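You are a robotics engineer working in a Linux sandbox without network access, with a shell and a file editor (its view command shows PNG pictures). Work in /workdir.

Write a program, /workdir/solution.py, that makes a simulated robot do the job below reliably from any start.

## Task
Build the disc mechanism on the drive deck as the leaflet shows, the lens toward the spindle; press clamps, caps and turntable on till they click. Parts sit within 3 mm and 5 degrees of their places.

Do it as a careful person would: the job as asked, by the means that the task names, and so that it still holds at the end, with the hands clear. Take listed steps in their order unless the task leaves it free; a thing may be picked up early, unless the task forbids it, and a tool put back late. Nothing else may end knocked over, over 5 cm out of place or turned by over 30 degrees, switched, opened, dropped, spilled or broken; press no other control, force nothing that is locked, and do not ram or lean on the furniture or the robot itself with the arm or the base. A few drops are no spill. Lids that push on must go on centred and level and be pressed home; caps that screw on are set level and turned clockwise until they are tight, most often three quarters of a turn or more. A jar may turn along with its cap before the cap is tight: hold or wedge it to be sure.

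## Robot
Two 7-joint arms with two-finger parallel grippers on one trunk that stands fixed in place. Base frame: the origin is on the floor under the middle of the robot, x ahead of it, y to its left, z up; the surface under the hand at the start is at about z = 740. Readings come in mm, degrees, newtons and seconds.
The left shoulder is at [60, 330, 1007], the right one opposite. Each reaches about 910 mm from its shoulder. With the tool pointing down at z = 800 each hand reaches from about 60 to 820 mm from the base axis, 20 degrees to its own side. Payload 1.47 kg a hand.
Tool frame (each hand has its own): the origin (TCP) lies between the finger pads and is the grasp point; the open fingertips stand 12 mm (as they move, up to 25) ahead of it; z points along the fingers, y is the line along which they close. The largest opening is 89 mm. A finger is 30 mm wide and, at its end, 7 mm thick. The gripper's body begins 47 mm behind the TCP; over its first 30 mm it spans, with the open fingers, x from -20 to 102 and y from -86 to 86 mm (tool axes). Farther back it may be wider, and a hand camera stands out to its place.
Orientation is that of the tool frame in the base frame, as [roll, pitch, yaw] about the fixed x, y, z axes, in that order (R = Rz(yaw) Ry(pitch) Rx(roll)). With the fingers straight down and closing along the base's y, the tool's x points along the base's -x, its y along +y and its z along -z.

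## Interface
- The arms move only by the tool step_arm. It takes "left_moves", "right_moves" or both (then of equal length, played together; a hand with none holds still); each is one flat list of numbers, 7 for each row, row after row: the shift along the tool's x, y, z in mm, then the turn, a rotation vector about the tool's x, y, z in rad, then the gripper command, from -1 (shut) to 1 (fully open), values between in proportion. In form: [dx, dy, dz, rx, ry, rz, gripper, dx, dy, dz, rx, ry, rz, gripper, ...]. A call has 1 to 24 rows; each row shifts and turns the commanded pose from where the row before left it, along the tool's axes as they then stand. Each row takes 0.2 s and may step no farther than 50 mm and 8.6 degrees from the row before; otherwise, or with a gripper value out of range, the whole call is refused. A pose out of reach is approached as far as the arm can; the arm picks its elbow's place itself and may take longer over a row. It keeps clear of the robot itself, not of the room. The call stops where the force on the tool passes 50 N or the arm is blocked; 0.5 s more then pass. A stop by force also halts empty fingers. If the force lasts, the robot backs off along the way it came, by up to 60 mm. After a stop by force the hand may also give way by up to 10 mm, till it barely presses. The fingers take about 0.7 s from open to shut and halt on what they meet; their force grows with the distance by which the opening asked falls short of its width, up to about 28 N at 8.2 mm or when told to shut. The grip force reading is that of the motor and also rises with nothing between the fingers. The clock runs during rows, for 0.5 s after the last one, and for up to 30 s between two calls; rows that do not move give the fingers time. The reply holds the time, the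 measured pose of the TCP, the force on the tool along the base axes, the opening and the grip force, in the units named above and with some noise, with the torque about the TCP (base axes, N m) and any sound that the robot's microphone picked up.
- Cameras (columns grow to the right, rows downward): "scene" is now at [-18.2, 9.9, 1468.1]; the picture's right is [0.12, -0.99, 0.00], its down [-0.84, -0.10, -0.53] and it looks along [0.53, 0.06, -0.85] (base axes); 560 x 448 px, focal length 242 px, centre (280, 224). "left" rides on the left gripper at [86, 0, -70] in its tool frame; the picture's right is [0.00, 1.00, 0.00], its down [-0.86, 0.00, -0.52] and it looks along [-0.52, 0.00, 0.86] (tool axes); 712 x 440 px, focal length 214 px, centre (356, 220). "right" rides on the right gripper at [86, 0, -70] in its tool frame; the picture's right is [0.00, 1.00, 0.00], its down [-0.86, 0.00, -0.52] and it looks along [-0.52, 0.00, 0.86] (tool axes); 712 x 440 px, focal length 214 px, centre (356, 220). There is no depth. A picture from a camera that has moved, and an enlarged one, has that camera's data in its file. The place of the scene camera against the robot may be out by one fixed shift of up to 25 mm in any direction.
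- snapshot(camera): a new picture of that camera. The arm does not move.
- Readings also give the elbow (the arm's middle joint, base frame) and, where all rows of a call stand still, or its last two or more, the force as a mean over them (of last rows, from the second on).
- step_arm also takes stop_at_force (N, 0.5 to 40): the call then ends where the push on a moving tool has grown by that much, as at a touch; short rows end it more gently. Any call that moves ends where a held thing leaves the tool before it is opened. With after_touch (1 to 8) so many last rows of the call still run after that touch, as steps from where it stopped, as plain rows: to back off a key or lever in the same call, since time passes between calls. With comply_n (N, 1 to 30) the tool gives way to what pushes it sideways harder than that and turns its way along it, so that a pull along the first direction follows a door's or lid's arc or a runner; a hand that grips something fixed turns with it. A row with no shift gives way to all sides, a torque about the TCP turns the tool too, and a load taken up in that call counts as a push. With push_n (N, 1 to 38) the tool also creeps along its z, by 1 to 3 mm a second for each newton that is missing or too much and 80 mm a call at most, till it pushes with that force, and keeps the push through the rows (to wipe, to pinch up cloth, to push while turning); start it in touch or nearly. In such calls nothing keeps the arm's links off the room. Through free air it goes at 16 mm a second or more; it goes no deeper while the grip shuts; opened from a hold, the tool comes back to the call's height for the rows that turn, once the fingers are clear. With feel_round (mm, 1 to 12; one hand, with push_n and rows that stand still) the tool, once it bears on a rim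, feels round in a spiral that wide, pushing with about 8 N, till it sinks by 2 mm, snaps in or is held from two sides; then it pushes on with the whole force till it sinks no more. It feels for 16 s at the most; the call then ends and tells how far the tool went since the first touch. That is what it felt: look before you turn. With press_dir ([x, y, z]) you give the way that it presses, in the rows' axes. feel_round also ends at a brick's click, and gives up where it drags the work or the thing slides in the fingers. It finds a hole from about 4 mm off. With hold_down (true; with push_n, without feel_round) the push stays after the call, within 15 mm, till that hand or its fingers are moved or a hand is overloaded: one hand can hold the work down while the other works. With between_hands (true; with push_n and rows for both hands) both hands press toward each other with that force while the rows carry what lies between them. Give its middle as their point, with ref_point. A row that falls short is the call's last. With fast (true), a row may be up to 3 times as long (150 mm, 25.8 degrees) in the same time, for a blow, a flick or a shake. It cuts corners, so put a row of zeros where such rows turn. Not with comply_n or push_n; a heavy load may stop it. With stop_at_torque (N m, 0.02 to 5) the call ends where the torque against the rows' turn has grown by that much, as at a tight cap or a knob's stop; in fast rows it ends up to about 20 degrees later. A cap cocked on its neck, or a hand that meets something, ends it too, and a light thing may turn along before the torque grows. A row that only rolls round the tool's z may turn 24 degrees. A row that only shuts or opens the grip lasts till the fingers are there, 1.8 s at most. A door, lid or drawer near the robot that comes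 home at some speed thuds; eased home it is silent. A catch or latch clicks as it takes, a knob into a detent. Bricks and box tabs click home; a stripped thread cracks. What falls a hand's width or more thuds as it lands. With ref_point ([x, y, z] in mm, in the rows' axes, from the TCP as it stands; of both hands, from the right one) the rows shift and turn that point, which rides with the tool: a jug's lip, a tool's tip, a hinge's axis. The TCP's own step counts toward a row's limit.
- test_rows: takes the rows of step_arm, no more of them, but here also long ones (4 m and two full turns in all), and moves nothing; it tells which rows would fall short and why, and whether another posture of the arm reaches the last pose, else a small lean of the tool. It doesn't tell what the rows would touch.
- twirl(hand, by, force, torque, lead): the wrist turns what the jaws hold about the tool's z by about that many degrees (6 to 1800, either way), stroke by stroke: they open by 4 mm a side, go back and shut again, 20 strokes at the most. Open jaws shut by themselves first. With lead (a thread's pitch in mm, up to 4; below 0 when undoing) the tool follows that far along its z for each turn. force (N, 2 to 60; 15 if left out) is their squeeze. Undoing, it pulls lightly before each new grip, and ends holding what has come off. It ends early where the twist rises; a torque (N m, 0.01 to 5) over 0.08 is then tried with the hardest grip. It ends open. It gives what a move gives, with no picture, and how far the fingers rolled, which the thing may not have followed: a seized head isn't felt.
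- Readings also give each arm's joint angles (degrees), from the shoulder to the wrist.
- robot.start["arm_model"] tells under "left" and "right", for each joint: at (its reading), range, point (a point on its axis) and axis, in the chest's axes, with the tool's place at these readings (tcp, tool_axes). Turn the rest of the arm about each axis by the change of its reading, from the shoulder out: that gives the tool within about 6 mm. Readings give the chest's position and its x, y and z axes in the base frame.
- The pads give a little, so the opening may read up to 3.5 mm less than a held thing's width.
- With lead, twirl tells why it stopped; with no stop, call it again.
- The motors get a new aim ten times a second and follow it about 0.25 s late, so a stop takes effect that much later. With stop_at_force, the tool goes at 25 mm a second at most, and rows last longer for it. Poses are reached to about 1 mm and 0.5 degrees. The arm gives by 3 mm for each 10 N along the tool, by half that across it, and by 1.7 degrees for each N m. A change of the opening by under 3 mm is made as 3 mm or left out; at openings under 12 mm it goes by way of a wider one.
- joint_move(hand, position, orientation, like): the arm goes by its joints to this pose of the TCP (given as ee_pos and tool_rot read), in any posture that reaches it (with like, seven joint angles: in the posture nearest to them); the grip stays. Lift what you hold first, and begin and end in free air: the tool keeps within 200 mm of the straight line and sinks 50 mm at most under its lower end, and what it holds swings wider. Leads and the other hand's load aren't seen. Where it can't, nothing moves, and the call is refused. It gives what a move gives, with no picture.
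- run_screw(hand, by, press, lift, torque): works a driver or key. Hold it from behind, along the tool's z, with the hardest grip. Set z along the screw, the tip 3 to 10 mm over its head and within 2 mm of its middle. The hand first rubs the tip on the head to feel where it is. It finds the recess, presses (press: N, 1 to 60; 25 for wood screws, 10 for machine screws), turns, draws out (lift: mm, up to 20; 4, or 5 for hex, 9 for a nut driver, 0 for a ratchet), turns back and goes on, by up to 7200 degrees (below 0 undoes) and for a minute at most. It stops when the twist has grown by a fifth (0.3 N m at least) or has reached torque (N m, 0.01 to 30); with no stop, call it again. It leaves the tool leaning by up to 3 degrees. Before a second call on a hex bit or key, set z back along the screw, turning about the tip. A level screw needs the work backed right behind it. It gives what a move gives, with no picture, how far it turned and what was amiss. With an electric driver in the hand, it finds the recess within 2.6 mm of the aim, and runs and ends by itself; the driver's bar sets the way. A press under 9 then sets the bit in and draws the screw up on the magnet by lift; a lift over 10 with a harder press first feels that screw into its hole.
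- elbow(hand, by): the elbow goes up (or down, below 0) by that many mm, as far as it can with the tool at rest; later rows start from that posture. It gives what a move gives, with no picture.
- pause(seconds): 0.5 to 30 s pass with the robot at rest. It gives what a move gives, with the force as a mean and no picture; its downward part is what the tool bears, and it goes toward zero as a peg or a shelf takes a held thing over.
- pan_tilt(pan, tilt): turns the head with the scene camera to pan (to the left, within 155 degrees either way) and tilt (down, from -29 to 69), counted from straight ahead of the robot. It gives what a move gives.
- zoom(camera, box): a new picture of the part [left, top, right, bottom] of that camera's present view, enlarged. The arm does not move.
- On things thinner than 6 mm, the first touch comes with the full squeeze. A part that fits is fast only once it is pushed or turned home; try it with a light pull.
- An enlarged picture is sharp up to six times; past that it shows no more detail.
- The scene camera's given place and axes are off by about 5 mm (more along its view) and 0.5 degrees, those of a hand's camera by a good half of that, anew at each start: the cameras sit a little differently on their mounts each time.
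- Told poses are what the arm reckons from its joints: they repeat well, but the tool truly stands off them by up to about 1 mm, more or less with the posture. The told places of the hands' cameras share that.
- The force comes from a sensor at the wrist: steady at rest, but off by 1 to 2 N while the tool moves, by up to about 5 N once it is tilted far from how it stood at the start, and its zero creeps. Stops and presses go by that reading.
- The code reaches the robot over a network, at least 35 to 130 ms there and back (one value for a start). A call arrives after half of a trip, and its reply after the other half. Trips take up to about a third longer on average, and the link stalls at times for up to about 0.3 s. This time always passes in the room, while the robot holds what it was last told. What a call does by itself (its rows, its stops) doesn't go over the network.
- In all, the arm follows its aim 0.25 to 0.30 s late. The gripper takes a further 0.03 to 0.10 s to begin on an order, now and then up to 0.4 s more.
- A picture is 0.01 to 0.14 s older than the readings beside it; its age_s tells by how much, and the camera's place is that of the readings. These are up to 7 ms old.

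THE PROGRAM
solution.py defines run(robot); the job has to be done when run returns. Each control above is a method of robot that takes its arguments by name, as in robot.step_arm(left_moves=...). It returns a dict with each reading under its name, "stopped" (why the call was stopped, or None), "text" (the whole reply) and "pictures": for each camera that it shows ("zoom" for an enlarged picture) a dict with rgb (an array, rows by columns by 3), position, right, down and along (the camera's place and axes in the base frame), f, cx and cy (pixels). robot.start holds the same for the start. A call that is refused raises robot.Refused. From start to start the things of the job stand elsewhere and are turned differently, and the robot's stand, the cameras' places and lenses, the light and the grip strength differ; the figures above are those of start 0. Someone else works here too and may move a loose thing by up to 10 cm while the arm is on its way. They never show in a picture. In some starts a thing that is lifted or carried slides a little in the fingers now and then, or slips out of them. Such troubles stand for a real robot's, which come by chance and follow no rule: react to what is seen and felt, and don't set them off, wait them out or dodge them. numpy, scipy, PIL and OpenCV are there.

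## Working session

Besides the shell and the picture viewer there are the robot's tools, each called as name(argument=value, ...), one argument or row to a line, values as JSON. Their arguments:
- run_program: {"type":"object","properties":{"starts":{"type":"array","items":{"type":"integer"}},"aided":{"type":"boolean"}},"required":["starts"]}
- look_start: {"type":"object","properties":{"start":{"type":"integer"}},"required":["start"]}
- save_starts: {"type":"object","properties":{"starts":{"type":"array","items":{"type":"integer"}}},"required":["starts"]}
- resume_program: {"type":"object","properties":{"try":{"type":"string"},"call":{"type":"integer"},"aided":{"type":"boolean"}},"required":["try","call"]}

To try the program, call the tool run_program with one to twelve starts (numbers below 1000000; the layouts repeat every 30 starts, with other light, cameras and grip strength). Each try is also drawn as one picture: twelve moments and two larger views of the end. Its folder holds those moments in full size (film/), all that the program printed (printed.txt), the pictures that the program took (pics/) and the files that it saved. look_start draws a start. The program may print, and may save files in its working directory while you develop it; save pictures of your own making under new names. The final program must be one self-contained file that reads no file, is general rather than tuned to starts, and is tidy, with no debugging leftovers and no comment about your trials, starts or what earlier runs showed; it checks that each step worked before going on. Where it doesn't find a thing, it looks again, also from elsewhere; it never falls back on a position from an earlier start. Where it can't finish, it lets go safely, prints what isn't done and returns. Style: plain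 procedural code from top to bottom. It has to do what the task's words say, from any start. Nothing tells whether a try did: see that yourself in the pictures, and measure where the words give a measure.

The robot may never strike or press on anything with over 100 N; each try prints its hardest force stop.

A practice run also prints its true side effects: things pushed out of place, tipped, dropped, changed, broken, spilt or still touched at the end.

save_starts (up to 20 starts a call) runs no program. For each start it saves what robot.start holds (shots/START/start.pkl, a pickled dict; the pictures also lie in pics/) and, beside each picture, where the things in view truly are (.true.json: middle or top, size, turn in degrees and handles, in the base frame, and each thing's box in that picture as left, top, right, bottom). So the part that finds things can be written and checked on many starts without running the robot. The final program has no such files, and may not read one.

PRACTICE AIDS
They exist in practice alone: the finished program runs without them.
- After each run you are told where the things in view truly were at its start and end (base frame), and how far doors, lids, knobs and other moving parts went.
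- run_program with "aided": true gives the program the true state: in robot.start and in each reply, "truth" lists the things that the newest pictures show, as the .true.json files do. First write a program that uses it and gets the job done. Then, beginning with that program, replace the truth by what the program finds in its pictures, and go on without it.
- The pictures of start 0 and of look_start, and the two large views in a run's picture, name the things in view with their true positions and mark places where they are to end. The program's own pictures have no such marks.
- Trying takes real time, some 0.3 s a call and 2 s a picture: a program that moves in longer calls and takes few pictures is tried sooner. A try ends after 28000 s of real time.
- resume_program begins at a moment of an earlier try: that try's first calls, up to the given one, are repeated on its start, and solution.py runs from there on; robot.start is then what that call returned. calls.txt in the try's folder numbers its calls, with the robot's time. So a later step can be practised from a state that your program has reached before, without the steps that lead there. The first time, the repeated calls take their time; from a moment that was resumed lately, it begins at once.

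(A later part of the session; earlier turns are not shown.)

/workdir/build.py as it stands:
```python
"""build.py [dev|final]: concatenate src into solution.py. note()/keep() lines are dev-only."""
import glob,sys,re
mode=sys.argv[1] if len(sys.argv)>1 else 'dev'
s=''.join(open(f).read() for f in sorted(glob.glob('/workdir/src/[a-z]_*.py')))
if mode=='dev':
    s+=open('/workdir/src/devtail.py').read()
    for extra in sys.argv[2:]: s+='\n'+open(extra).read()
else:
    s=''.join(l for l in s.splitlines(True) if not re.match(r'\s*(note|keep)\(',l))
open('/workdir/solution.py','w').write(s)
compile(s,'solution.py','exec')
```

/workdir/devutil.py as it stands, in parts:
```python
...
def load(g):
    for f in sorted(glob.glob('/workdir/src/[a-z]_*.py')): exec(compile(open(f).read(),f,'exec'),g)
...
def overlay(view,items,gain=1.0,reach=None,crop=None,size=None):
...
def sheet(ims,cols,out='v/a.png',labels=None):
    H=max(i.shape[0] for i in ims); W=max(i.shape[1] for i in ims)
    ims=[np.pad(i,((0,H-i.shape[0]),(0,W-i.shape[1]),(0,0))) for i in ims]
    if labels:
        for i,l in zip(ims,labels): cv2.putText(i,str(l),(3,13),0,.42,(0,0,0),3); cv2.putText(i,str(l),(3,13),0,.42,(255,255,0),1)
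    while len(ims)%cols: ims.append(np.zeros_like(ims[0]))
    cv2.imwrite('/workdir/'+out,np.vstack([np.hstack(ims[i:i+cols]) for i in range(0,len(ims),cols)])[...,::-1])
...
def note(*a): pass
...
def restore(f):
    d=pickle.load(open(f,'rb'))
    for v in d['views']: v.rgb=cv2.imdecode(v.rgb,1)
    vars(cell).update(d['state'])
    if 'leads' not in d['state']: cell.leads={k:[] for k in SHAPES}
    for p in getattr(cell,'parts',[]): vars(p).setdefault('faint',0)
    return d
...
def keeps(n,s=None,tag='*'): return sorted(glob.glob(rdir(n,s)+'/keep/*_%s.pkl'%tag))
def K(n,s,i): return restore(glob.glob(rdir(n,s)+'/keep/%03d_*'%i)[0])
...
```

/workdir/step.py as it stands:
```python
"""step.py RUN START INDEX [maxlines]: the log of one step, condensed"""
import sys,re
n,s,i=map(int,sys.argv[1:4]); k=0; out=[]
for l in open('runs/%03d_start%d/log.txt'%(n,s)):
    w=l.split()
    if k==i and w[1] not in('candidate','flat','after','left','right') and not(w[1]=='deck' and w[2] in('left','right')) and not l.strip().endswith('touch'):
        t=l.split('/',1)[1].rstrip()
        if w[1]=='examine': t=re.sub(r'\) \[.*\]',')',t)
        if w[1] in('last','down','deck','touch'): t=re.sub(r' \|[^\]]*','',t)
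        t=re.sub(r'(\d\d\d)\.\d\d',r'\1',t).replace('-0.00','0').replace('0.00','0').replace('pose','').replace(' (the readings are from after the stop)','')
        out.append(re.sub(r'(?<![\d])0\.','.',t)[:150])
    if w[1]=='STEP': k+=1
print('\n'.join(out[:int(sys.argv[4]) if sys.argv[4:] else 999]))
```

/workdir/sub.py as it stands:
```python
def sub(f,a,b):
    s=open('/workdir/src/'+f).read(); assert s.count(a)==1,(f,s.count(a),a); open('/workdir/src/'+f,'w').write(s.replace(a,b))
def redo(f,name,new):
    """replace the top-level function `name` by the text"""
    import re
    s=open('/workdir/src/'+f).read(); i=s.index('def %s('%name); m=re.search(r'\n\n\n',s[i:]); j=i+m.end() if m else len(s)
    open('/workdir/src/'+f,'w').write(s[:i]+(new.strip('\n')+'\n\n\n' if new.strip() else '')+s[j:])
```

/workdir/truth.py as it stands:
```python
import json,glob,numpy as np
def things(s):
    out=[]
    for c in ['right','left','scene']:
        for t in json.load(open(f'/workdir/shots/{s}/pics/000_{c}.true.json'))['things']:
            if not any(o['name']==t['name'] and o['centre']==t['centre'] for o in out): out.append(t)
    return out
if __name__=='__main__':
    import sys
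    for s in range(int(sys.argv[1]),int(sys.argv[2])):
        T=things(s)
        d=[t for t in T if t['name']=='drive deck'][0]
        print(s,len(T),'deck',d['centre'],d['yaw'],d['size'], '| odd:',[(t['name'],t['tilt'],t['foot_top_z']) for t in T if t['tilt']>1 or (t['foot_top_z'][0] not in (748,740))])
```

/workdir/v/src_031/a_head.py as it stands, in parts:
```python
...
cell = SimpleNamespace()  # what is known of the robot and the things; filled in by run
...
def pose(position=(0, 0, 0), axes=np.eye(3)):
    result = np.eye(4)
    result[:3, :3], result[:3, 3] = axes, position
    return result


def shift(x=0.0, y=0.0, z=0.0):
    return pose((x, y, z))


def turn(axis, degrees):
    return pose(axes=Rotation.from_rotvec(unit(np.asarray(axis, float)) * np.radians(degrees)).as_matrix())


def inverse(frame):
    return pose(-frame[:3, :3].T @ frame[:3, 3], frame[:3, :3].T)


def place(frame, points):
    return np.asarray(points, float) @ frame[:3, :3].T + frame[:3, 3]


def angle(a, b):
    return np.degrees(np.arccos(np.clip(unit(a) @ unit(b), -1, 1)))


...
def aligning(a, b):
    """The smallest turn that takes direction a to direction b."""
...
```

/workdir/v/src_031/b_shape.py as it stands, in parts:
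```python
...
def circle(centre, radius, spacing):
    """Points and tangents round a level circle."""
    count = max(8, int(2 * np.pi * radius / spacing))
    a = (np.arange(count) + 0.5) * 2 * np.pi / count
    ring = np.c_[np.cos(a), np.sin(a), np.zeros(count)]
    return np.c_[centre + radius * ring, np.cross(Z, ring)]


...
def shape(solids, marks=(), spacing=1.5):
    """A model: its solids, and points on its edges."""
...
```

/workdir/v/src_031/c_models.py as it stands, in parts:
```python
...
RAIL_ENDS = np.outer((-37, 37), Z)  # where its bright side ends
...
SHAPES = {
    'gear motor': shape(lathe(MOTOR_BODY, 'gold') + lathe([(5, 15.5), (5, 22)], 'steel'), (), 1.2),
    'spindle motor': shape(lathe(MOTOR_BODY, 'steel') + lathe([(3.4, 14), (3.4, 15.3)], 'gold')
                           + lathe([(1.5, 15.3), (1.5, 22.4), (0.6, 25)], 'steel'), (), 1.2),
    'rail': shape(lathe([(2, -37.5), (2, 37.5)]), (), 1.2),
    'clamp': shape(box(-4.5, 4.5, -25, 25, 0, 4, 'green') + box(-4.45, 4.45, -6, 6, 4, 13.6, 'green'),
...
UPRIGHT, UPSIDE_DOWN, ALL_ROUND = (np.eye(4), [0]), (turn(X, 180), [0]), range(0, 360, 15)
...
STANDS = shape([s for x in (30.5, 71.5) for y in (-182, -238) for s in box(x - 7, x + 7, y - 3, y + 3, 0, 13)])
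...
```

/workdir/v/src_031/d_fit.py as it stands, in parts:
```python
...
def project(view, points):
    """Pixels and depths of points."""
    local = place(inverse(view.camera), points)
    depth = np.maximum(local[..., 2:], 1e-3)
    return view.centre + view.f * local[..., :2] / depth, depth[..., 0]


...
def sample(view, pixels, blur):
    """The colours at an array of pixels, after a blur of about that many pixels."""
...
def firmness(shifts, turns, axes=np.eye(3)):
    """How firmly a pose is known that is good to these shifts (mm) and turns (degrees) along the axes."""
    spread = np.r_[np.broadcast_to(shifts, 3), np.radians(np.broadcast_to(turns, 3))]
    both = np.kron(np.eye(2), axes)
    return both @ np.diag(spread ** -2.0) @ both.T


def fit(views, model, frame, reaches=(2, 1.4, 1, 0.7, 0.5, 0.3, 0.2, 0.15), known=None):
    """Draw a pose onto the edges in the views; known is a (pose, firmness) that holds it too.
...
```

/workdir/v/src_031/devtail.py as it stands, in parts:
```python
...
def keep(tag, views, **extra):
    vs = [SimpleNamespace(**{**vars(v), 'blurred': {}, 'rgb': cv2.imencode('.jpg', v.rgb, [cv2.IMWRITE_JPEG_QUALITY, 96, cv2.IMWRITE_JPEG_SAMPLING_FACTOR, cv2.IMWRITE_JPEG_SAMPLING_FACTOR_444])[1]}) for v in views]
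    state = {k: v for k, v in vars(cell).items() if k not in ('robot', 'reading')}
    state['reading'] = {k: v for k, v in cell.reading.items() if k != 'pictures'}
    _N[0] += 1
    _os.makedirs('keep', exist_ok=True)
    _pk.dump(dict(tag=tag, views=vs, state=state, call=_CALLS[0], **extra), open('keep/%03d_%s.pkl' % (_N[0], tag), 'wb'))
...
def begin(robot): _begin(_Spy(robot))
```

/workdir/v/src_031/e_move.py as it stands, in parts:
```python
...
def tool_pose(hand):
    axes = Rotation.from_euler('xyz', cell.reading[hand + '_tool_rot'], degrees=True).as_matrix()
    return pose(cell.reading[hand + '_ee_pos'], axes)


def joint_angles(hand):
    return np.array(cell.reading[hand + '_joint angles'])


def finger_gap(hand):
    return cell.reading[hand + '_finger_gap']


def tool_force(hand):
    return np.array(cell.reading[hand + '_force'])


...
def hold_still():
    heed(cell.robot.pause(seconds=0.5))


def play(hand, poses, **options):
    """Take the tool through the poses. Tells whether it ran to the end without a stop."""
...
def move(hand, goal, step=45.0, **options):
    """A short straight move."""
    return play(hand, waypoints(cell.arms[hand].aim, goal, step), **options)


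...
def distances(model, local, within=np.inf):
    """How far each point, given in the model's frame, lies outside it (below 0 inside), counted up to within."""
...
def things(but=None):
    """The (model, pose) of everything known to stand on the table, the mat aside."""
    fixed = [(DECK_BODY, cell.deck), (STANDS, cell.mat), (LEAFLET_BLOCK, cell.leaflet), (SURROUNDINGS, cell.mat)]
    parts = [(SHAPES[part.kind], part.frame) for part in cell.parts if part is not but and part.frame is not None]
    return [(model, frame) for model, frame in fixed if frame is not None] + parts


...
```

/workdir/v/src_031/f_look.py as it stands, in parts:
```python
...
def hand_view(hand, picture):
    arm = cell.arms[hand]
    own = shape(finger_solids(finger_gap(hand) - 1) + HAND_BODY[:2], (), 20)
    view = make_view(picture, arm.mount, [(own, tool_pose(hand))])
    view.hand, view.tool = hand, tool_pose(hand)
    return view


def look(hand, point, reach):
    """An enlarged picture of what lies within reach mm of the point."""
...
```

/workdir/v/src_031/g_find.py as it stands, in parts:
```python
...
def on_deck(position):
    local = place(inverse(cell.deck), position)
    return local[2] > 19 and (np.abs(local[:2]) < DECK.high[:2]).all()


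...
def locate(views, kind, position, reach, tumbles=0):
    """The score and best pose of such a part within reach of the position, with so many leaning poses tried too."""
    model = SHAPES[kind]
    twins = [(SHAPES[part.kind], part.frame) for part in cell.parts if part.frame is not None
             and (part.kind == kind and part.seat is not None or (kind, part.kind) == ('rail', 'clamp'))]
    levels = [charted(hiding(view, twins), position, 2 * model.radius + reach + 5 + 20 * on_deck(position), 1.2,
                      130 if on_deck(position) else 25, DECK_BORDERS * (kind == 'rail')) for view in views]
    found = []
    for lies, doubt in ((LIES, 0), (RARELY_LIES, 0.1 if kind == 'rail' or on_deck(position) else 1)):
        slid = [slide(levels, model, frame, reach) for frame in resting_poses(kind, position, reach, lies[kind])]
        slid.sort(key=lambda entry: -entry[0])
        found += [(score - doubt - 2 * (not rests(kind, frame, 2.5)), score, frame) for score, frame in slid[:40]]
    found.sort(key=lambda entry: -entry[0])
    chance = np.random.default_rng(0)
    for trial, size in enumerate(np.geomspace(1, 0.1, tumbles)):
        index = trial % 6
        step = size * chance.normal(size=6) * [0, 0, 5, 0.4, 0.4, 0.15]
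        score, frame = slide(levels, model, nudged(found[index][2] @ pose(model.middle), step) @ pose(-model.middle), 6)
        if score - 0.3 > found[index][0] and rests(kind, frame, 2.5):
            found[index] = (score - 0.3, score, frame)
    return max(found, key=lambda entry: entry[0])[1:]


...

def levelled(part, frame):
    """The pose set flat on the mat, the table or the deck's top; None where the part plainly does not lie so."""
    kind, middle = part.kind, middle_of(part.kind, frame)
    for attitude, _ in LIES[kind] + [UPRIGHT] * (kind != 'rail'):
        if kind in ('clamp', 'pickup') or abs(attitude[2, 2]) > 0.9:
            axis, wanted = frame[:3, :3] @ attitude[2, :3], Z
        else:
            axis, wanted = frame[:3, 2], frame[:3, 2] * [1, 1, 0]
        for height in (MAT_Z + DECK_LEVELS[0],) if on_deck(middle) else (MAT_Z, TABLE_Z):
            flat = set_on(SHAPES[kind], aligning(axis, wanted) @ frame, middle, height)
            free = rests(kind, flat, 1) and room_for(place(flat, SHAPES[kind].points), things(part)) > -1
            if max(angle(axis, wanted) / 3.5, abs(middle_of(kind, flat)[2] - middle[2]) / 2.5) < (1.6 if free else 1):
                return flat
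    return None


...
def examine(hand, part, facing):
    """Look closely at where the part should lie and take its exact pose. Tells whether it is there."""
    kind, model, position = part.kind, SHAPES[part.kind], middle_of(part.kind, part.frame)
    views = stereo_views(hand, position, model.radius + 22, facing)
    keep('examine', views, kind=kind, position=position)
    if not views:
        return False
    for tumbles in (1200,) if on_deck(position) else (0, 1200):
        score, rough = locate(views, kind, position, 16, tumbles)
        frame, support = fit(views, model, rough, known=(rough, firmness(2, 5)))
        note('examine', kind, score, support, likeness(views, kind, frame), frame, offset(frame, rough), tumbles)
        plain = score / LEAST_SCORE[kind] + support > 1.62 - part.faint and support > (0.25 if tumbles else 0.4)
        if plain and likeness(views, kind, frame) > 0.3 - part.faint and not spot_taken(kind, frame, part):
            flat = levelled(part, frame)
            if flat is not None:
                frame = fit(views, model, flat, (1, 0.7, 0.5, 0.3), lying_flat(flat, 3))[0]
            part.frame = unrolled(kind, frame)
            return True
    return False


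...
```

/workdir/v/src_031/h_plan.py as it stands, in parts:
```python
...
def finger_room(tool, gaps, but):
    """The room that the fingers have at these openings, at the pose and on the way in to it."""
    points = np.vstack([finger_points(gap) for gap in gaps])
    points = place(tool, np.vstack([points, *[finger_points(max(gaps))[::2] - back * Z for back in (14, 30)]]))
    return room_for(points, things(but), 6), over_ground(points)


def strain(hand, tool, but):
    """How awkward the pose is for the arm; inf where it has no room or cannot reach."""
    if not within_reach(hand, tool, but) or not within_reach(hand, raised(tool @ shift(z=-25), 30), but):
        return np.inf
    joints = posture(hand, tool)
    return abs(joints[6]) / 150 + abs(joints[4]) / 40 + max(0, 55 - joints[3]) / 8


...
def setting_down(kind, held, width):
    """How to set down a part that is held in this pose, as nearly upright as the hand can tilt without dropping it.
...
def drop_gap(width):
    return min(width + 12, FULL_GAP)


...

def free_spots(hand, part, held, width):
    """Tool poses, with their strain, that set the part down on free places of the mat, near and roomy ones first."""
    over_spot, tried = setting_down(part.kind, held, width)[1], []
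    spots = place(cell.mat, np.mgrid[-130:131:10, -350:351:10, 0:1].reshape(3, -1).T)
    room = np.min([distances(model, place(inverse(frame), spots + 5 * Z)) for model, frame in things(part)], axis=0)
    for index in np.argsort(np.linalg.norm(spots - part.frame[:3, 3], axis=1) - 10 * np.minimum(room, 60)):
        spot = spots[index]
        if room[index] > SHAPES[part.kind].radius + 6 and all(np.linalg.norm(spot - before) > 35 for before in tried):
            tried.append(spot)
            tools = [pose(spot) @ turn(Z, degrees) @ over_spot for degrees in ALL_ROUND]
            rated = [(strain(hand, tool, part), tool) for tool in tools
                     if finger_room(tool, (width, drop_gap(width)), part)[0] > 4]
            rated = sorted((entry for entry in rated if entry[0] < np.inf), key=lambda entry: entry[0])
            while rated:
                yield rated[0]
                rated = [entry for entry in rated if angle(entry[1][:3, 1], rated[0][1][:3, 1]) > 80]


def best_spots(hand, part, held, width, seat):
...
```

```bash
cd /workdir && export OMP_NUM_THREADS=1 OPENBLAS_NUM_THREADS=1 && python3 - <<'E'
from sub import *
sub('g_find.py',"0.1 if kind == 'rail' or on_deck(position) else 1","0.1 if kind == 'rail' or len(views) > 1 else 1")
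sub('g_find.py','''def levelled(part, frame):''','''def right_end_up(views, kind, frame):
    """The pose, for a cap on end turned over if need be: only its lower end has a dark hole."""
    if kind != 'cap' or abs(frame[2, 2]) < 0.8:
        return frame
    model = SHAPES[kind]
    turned = frame @ pose(model.middle) @ turn(X, 180) @ pose(-model.middle)
    hole_up, hole_down = (turned, frame) if frame[2, 2] > 0 else (frame, turned)
    rings = [place(hole_up, circle(np.zeros(3), radius, 1)[:, :3]) for radius in (1, 3.8)]
    hole, face = [np.median([sample(view, project(view, ring)[0], 1)[:, 0] for view in views]) for ring in rings]
    note('hole', hole / face)
    return hole_up if hole < 0.7 * face else hole_down


def levelled(part, frame):''')
sub('g_find.py','''        frame, support = fit(views, model, rough, known=(rough, firmness(2, 5)))
''','''        rough = right_end_up(views, kind, rough)
        frame, support = fit(views, model, rough, known=(rough, firmness(2, 5)))
''')
redo('h_plan.py','free_spots','''def free_spots(hand, part, held, width):
    """Tool poses, with their strain, that set the part down on the mat: best near, with room and far from the edge."""
    over_spot, tried = setting_down(part.kind, held, width)[1], []
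    grid = np.mgrid[-130:131:10, -350:351:10, 0:1].reshape(3, -1).T
    spots, risk = place(cell.mat, grid), 3 * np.maximum(-50 - grid[:, 0], 0)
    room = np.min([distances(model, place(inverse(frame), spots + 5 * Z)) for model, frame in things(part)], axis=0)
    for index in np.argsort(np.linalg.norm(spots - part.frame[:3, 3], axis=1) - 10 * np.minimum(room, 60) + risk):
        spot = spots[index]
        if room[index] > SHAPES[part.kind].radius + 6 and all(np.linalg.norm(spot - before) > 35 for before in tried):
            tried.append(spot)
            tools = [pose(spot) @ turn(Z, degrees) @ over_spot for degrees in ALL_ROUND]
            rated = [(strain(hand, tool, part), tool) for tool in tools
                     if finger_room(tool, (width, drop_gap(width)), part)[0] > 4]
            rated = sorted((entry for entry in rated if entry[0] < np.inf), key=lambda entry: entry[0])
            while rated:
                yield rated[0]
                rated = [entry for entry in rated if angle(entry[1][:3, 1], rated[0][1][:3, 1]) > 80]
''')
E
python3 build.py dev; cat > q1.py <<'E'
from devutil import *
ims=[];labs=[]
for i in (38,37,39):
    d=K(31,47,i)
    for v in d['views']:
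        ims.append(cv2.resize(overlay(v,[(STANDS,cell.mat)]+([(SHAPES['rail'],d['frame'])] if 'frame' in d else [])),(700,700*v.rgb.shape[0]//v.rgb.shape[1]))); labs.append('%d'%(i))
    if 'frame' in d: print(place(inverse(cell.mat)@d['frame'],RAIL_ENDS))
sheet(ims,2,labels=labs)
E
python3 q1.py; grep -n "c24[3-8]/\|c26[0-3]/" runs/031_start47/log.txt | cut -c1-200
```

```text
[[  75.17413444 -189.01714118   14.4389748 ]
 [  54.33491996 -119.20616547    1.47152281]]
[[  53.84016097 -118.79862815    1.43793332]
 [  74.67125226 -188.4622909    15.1871052 ]]
136:761/c247/k37   !call 247 step_arm stopped in row 7 (right hand): touch 
137:761/c247/k37 down [0.05 1.27 5.14 | -0.12 -0.14 -0.09] [-0.50 -0.70 0.40]
142:780/c263/k39   !call 263 step_arm stopped in row 8 (right hand): touch 
143:780/c263/k39 down [-0.68 0.71 4.72 | 0.47 -0.26 0.00] [-0.40 -0.80 0.40]
```

View /workdir/v/a.png

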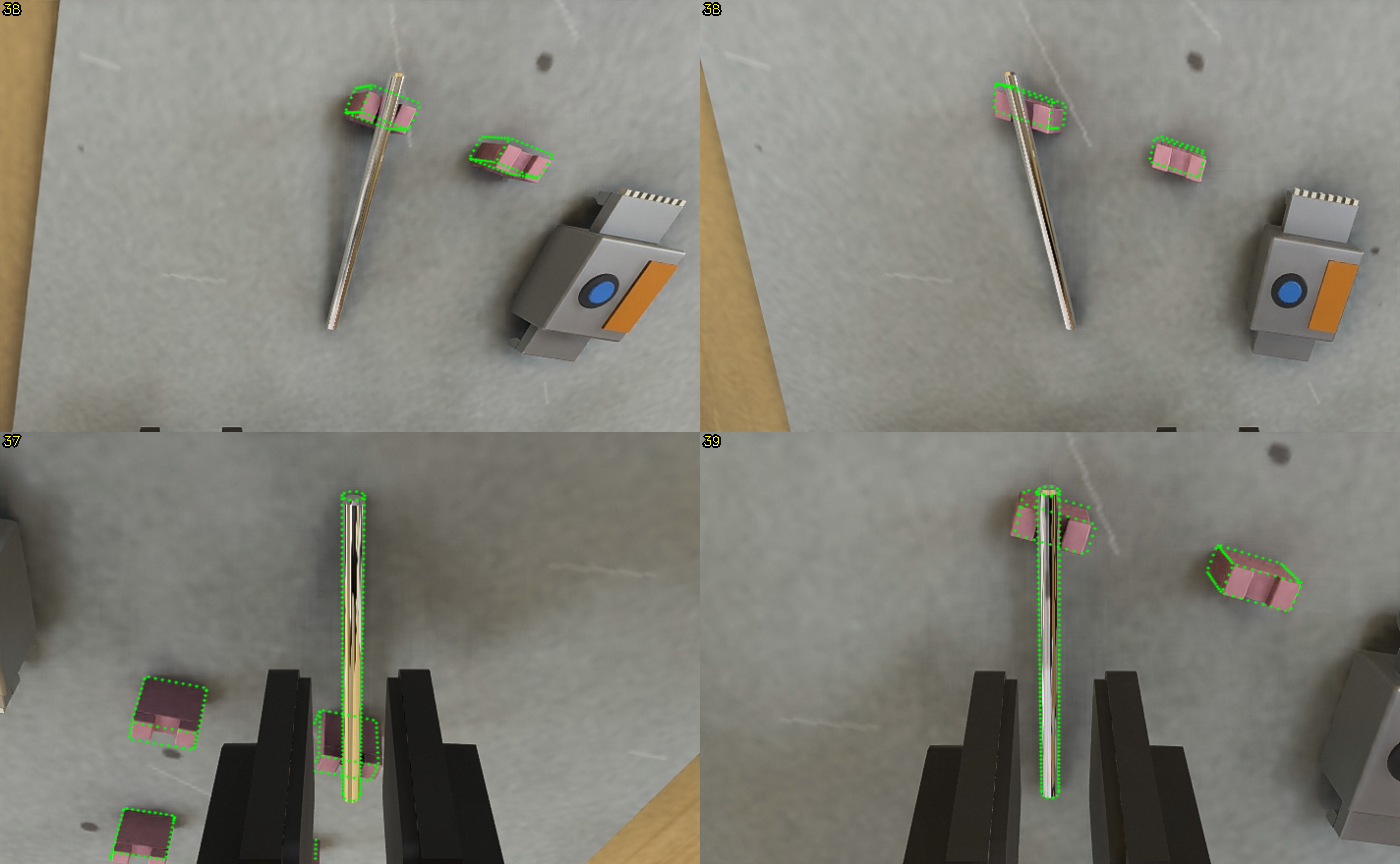

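```bash
cd /workdir && export OMP_NUM_THREADS=1 OPENBLAS_NUM_THREADS=1 && sed -n '238,250p' runs/031_start47/calls.txt; grep -n "c23[7-9]/\|c24[0-8]/" runs/031_start47/log.txt | cut -c1-100; python3 step.py 24 17 4 30; python3 step.py 26 47 4 30;  cat > x3.py <<'E'

def restore_from(robot,f):
    begin(robot); d=_pk.load(open(f,'rb')); d['state'].pop('reading')
    vars(cell).update(d['state']); return d
def run(robot):
    d=restore_from(robot,'/workdir/runs/031_start47/keep/037_last.pkl')
    h='right'; arm=cell.arms[h]; hold_still(); arm.aim=tool_pose(h); arm.opening=12.5
    note(arm.aim,joint_angles(h))
    move(h,arm.aim@shift(z=(arm.aim[2,3]-784)/0.98),4)
    for _ in range(12):
        play(h,[arm.aim@shift(z=1)]*3)
        note(arm.aim[2,3]-700,tool_pose(h)[:3,3]-[600,-200,700],tool_force(h),np.array(cell.reading[h+'_moment'])*1000,finger_gap(h))
        if tool_force(h)[2]>12: break
    keep('x',[look(h,place(arm.aim,20*Z),45),hand_view(h, cell.robot.snapshot(camera=h)['pictures'][h])])
    robot.snapshot(camera='scene')
E
python3 build.py dev x3.py
```

```text
238 330.8 s step_arm
239 332.2 s joint_move
240 333.0 s step_arm
241 334.1 s pause
242 334.2 s zoom
243 335.0 s step_arm
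244 335.8 s step_arm
245 336.6 s step_arm
246 338.2 s step_arm
247 340.2 s step_arm
248 341.2 s step_arm
249 345.7 s joint_move
250 346.8 s pause
131:748/c237/k36 examine rail 5.75 0.59 1.00 pose([639.88 -212.67 756.91] z[0.30 -0.94 0.17] h-72.0)
132:751/c237/k36 examine rail 6.28 0.62 1.00 pose([638.28 -207.70 755.93] z[-0.30 0.94 -0.17] h-75.3
133:751/c237/k36 planned []
134:751/c237/k36 plan right 4.63 12.50 True pose([637.26 -204.50 774.86] z[0.05 -0.17 -0.98] h107.7)
135:756/c242/k36 last look 0.76 [0.60 -0.57 0.00 | -0.06 0.01 0.17]
136:761/c247/k37   !call 247 step_arm stopped in row 7 (right hand): touch 
137:761/c247/k37 down [0.05 1.27 5.14 | -0.12 -0.14 -0.09] [-0.50 -0.70 0.40]
c227/k36 examine rail 6.22 .46 1.00 ([639 -212 756] z[.30 -.93 .19] h-72.0) 0
c227/k36 examine rail 6.66 .57 1.00 ([638 -210 755] z[.30 -.94 .17] h-133.0) 1200
c227/k36 plan right 4.64 12.50 True ([637 -207 774] z[.05 -.17 -.98] h107.8)
c232/k36 last look .70 [.20 -.16 0]
c235/k37 down [.37 -.15 1.24] [.10 .80 2.10]
c237/k37 bearing 5.80 [-.16 -.87 -3.42 | .03 .01 .06]
c238/k37 gripped 4.10 10.70 [-2.20 .40 5.70] [-.13 -.95 .64 | -.01 0 -.35]
c244/k37 in hand [1 1] [-4.46 0 0 | 0 -17.15 -.32]
c246/k38 deck .65 [.09 -.48 -.32]
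c251/k39 lowered [-.06 .22 -1.79 | .01 -.03 -.02] [1.60 -.40 3.80]
c256/k39 deck .68 [-.11 .01 .07]
c256/k40 rail .86 [.25 .25] -3.87 .26
c265/k41 examine rail 6.61 .56 1.00 ([518 -24.35 781] z[-.98 -.20 -.05] h-20.9) 1200
c268/k41 deck .66 [.06 -.38 .18]
c268/k42 rail .76 [1.50 .50] -4.16 .91
c268/k42 plan left 4.34 12.50 True ([517 -24.54 800] z[.05 .01 -1.00] h11.5)
c272/k42 last look .62 [.44 .22 0]
c274/k43 down [.17 -.38 -.58] [.50 -.70 .40]
c275/k43 gripped 3.60 25.40 [.10 -1.50 .60] [.27 -.58 -.58 | -.13 .14 .42]
c281/k43 in hand [1 1] [0 0 0 | 0 0 0]
c283/k44 deck .66 [-.42 .31 -.09]
c287/k45 lowered [.23 -.24 -.86 | .14 .18 .04] [.50 -.30 2.70]
c292/k45 deck .67 [.15 .19 -.05]
c292/k46 rail .67 [0 0] .16 -.18
c292/k46 STEP rail True
c314/k46 examine rail 5.68 .60 1.00 ([639 -211 756] z[.30 -.94 .17] h-72.0) 0
c314/k46 examine rail 6.30 .64 1.00 ([638 -208 755] z[.30 -.94 .17] h-132.0) 1200
c314/k46 plan right 4.64 12.50 True ([637 -205 774] z[.05 -.16 -.99] h107.6)
c319/k46 last look .74 [.88 -.68 0]
c324/k47 down [.19 1.18 5.17] [-.80 0 -.20]
c331/k48 examine rail 4.89 .64 1.00 ([638 -207 756] z[.30 -.94 .18] h-72.0) 0
c331/k48 plan right 6.27 12.50 True ([636 -204 775] z[.06 -.18 -.98] h-72.3)
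c335/k48 last look .78 [.49 -.15 0]
c338/k49 down [-.32 .60 4.36] [-.50 -.80 0]
c345/k50 examine rail 5.73 .59 1.00 ([639 -211 756] z[.30 -.94 .18] h-72.0) 0
c345/k50 examine rail 6.57 .64 1.00 ([638 -208 756] z[.30 -.94 .17] h-3.8) 1200
c345/k50 plan right 10.64 12.50 True ([637 -204 774] z[.05 -.17 -.98] h107.6)
c349/k50 last look .76 [.71 -.70 0]
c354/k51 down [-.87 .52 5.16] [-.50 .20 -.20]
c366/k52 examine rail 4.82 .68 1.00 ([638 -207 756] z[.30 -.94 .18] h-72.0) 0
c366/k52 plan right 12.26 12.50 True ([636 -204 775] z[.06 -.17 -.98] h-72.2)
c371/k52 last look .75 [.46 -.21 0]
c376/k53 down [.96 .52 4.54] [-.80 -.40 0]
c383/k54 examine rail 5.61 .59 1.00 ([639 -209 756] z[.30 -.94 .17] h-72.0) 0
c383/k54 plan right 16.64 12.50 True ([638 -206 774] z[.05 -.17 -.98] h107.6)
c387/k54 last look .76 [.02 1.02 0]
c392/k55 down [-.12 1.29 5.07] [-.50 0 -.30]
c399/k56 examine rail 4.79 .67 1.00 ([637 -207 756] z[.30 -.94 .18] h-72.0) 0
c399/k56 plan right 18.27 12.50 True ([636 -203 775] z[.06 -.17 -.98] h-72.3)
c403/k56 last look .80 [.44 -.53 0]
c408/k57 down [.78 1.00 4.74] [-.30 -.60 -.30]
c415/k58 examine rail 5.67 .59 1.00 ([639 -210 756] z[.30 -.94 .17] h-72.0) 0
c415/k58 plan right 22.65 12.50 True ([638 -206 775] z[.05 -.17 -.98] h107.7)
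c419/k58 last look .75 [-.05 1.17 0]
c424/k59 down [-.01 1.36 4.90] [-.50 -.50 0]
```

resume_program(
  try="031_start47",
  call=243,
)

```text
start 47: the program ran to its end; ended at 352 s after 16 calls; force stops 0; side effects: drive mat is still touched; picture: runs/034_start47/film.png
truly, at the start (base frame, mm): drive deck middle [584.0, -41.0, 777.0], turned -168.0 degrees; silver spindle motor middle [489.0, -228.0, 760.0], turned 34.0 degrees; gold gear motor middle [463.0, -324.0, 759.0], turned 61.0 degrees; gold gear motor middle [584.0, -291.0, 759.0], turned -164.0 degrees; large cream gear middle [578.0, 160.0, 755.0], turned -171.0 degrees; white gear middle [436.0, 312.0, 755.0], turned -115.0 degrees; orange gear middle [433.0, 238.0, 755.0], turned 61.0 degrees; small blue gear middle [587.0, 395.0, 747.0], turned -3.0 degrees; steel guide rail middle [638.0, -210.0, 756.0], turned -72.0 degrees; steel guide rail middle [696.0, -307.0, 750.0], turned -153.0 degrees; laser pickup middle [558.0, -216.0, 757.0], turned -172.0 degrees; red gear cap middle [588.0, 259.0, 754.0], turned 107.0 degrees; red gear cap middle [552.0, 266.0, 754.0], turned -158.0 degrees; green rail clamp middle [466.0, -420.0, 752.0], turned 138.0 degrees; green rail clamp middle [436.0, -171.0, 752.0], turned 170.0 degrees; black turntable middle [657.0, 286.0, 755.0], turned -45.0 degrees
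truly, at the end (base frame, mm): drive deck middle [584.0, -41.0, 777.0], turned -168.0 degrees; silver spindle motor middle [580.0, -32.0, 780.0], turned 31.0 degrees; gold gear motor middle [661.0, 21.0, 779.0], turned 86.0 degrees; gold gear motor middle [507.0, -97.0, 779.0], turned -165.0 degrees; large cream gear middle [578.0, 160.0, 755.0], turned -171.0 degrees; white gear middle [436.0, 312.0, 755.0], turned -115.0 degrees; orange gear middle [433.0, 238.0, 755.0], turned 61.0 degrees; small blue gear middle [587.0, 395.0, 747.0], turned -3.0 degrees; steel guide rail middle [638.0, -210.0, 756.0], turned -72.0 degrees; steel guide rail middle [524.0, -65.0, 780.0], turned 12.0 degrees; laser pickup middle [558.0, -216.0, 757.0], turned -172.0 degrees; red gear cap middle [588.0, 259.0, 754.0], turned 107.0 degrees; red gear cap middle [552.0, 266.0, 754.0], turned -158.0 degrees; green rail clamp middle [466.0, -420.0, 752.0], turned 9.0 degrees; green rail clamp middle [436.0, -171.0, 752.0], turned -21.0 degrees; black turntable middle [657.0, 286.0, 755.0], turned -45.0 degrees
```

```bash
cd /workdir && cat runs/034_start47/log.txt
```

```text
293/c1/k0 pose([636.90 -202.10 795.00] z[0.06 -0.17 -0.98] h107.6) [15.10 34.80 0.50 98.40 -14.40 47.10 -82.20]
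295/c3/k0 82.97 [37.80 -3.30 82.90] [-0.20 -0.60 -0.30] [80.00 -20.00 20.00] 12.70
296/c4/k0 81.98 [38.10 -3.00 82.00] [0.00 -0.40 -0.20] [50.00 20.00 10.00] 12.70
296/c5/k0 81.00 [38.00 -3.20 81.00] [0.10 -0.50 -0.30] [60.00 20.00 0.00] 12.70
298/c6/k0 80.02 [38.20 -3.10 80.10] [0.40 -0.40 -0.40] [50.00 50.00 0.00] 12.70
301/c7/k0 79.03 [38.30 -3.30 80.10] [0.20 1.40 1.60] [140.00 40.00 0.00] 12.70
305/c8/k0 78.05 [38.30 -3.40 80.10] [-0.90 0.50 3.80] [130.00 80.00 20.00] 12.70
308/c9/k0 77.06 [38.40 -3.50 80.00] [-1.60 1.30 5.50] [160.00 120.00 -10.00] 12.70
311/c10/k0 76.08 [38.40 -3.50 80.00] [-2.50 0.90 7.10] [180.00 160.00 10.00] 12.70
314/c11/k0 75.10 [38.50 -3.50 80.00] [-3.20 0.70 8.80] [190.00 220.00 10.00] 12.70
317/c12/k0 74.11 [38.60 -3.50 80.00] [-4.30 0.70 10.50] [170.00 250.00 10.00] 13.20
320/c13/k0 73.13 [38.70 -3.50 80.00] [-5.10 0.30 12.10] [180.00 290.00 20.00] 13.20
```

```bash
cd /workdir && export OMP_NUM_THREADS=1 OPENBLAS_NUM_THREADS=1 && cat > x3.py <<'E'

def restore_from(robot,f):
    begin(robot); d=_pk.load(open(f,'rb')); d['state'].pop('reading')
    vars(cell).update(d['state']); return d
def run(robot):
    d=restore_from(robot,'/workdir/runs/031_start47/keep/037_last.pkl')
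    h='right'; arm=cell.arms[h]; hold_still(); arm.aim=tool_pose(h); arm.opening=12.5
    a0=arm.aim.copy(); up=pose(a0[:3,3],(aligning(a0[:3,2],-Z)@a0)[:3,:3])
    for name,t in (('tilt aside',shift(38,12)@a0),('vert aside',shift(38,12)@up),('vert',up),('tilt',a0),('tilt low',shift(-6,19)@a0)):
        move(h,t,10)
        move(h,arm.aim@shift(z=(arm.aim[2,3]-783)/0.98),4)
        for _ in range(10):
            play(h,[arm.aim@shift(z=1.5)]*2)
            if tool_force(h)[2]>3: break
        note(name,arm.aim[2,3]-700,tool_pose(h)[:3,3]-[600,-200,700],tool_force(h),np.array(cell.reading[h+'_moment'])*1000,finger_gap(h))
        keep('x',[look(h,place(arm.aim,20*Z),45)])
        move(h,t,10)
E
python3 build.py dev x3.py
```

```text
(no output)
```

resume_program(
  try="031_start47",
  call=243,
)

```text
start 47: the program ran to its end; ended at 374 s after 39 calls; force stops 0; side effects: none; picture: runs/035_start47/film.png
truly, at the start (base frame, mm): drive deck middle [584.0, -41.0, 777.0], turned -168.0 degrees; silver spindle motor middle [489.0, -228.0, 760.0], turned 34.0 degrees; gold gear motor middle [463.0, -324.0, 759.0], turned 61.0 degrees; gold gear motor middle [584.0, -291.0, 759.0], turned -164.0 degrees; large cream gear middle [578.0, 160.0, 755.0], turned -171.0 degrees; white gear middle [436.0, 312.0, 755.0], turned -115.0 degrees; orange gear middle [433.0, 238.0, 755.0], turned 61.0 degrees; small blue gear middle [587.0, 395.0, 747.0], turned -3.0 degrees; steel guide rail middle [638.0, -210.0, 756.0], turned -72.0 degrees; steel guide rail middle [696.0, -307.0, 750.0], turned -153.0 degrees; laser pickup middle [558.0, -216.0, 757.0], turned -172.0 degrees; red gear cap middle [588.0, 259.0, 754.0], turned 107.0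 degrees; red gear cap middle [552.0, 266.0, 754.0], turned -158.0 degrees; green rail clamp middle [466.0, -420.0, 752.0], turned 138.0 degrees; green rail clamp middle [436.0, -171.0, 752.0], turned 170.0 degrees; black turntable middle [657.0, 286.0, 755.0], turned -45.0 degrees
truly, at the end (base frame, mm): drive deck middle [584.0, -41.0, 777.0], turned -168.0 degrees; silver spindle motor middle [580.0, -32.0, 780.0], turned 31.0 degrees; gold gear motor middle [661.0, 21.0, 779.0], turned 86.0 degrees; gold gear motor middle [507.0, -97.0, 779.0], turned -165.0 degrees; large cream gear middle [578.0, 160.0, 755.0], turned -171.0 degrees; white gear middle [436.0, 312.0, 755.0], turned -115.0 degrees; orange gear middle [433.0, 238.0, 755.0], turned 61.0 degrees; small blue gear middle [587.0, 395.0, 747.0], turned -3.0 degrees; steel guide rail middle [638.0, -210.0, 756.0], turned -72.0 degrees; laser pickup middle [558.0, -216.0, 757.0], turned -172.0 degrees; red gear cap middle [588.0, 259.0, 754.0], turned 107.0 degrees; red gear cap middle [552.0, 266.0, 754.0], turned -158.0 degrees; green rail clamp middle [466.0, -420.0, 752.0], turned 138.0 degrees; green rail clamp middle [436.0, -171.0, 752.0], turned 170.0 degrees; black turntable middle [657.0, 286.0, 755.0], turned -45.0 degrees; pale grey work mat middle [570.0, -57.0, 750.0], turned -89.0 degrees
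```

```bash
cd /workdir && cat runs/035_start47/log.txt; cat > q1.py <<'E'
from devutil import *
ims=[];labs=[]
for f in keeps(35,47)[2:]+keeps(34,47):
    d=restore(f)
    for v in d['views'][:1]:
        ims.append(cv2.resize(v.rgb,(700,700*v.rgb.shape[0]//v.rgb.shape[1]))); labs.append(f[-12:])
sheet(ims,2,labels=labs)
E
python3 q1.py
```

```text
9/c6/k0 tilt aside 78.52 [76.20 8.60 80.30] [-1.60 -0.90 3.90] [100.00 40.00 20.00] 12.70
18/c14/k1 vert aside 76.76 [75.40 11.20 78.10] [-0.70 -0.80 3.80] [70.00 40.00 -20.00] 12.50
30/c23/k2 vert 75.26 [37.60 -0.80 77.80] [-1.40 -0.90 4.80] [20.00 50.00 -10.00] 12.70
39/c30/k3 tilt 78.52 [37.80 -3.20 80.20] [-1.80 -0.30 4.80] [110.00 90.00 20.00] 12.70
48/c37/k4 tilt low 78.52 [32.30 15.50 80.00] [-1.90 -0.80 3.60] [40.00 20.00 10.00] 12.70
```

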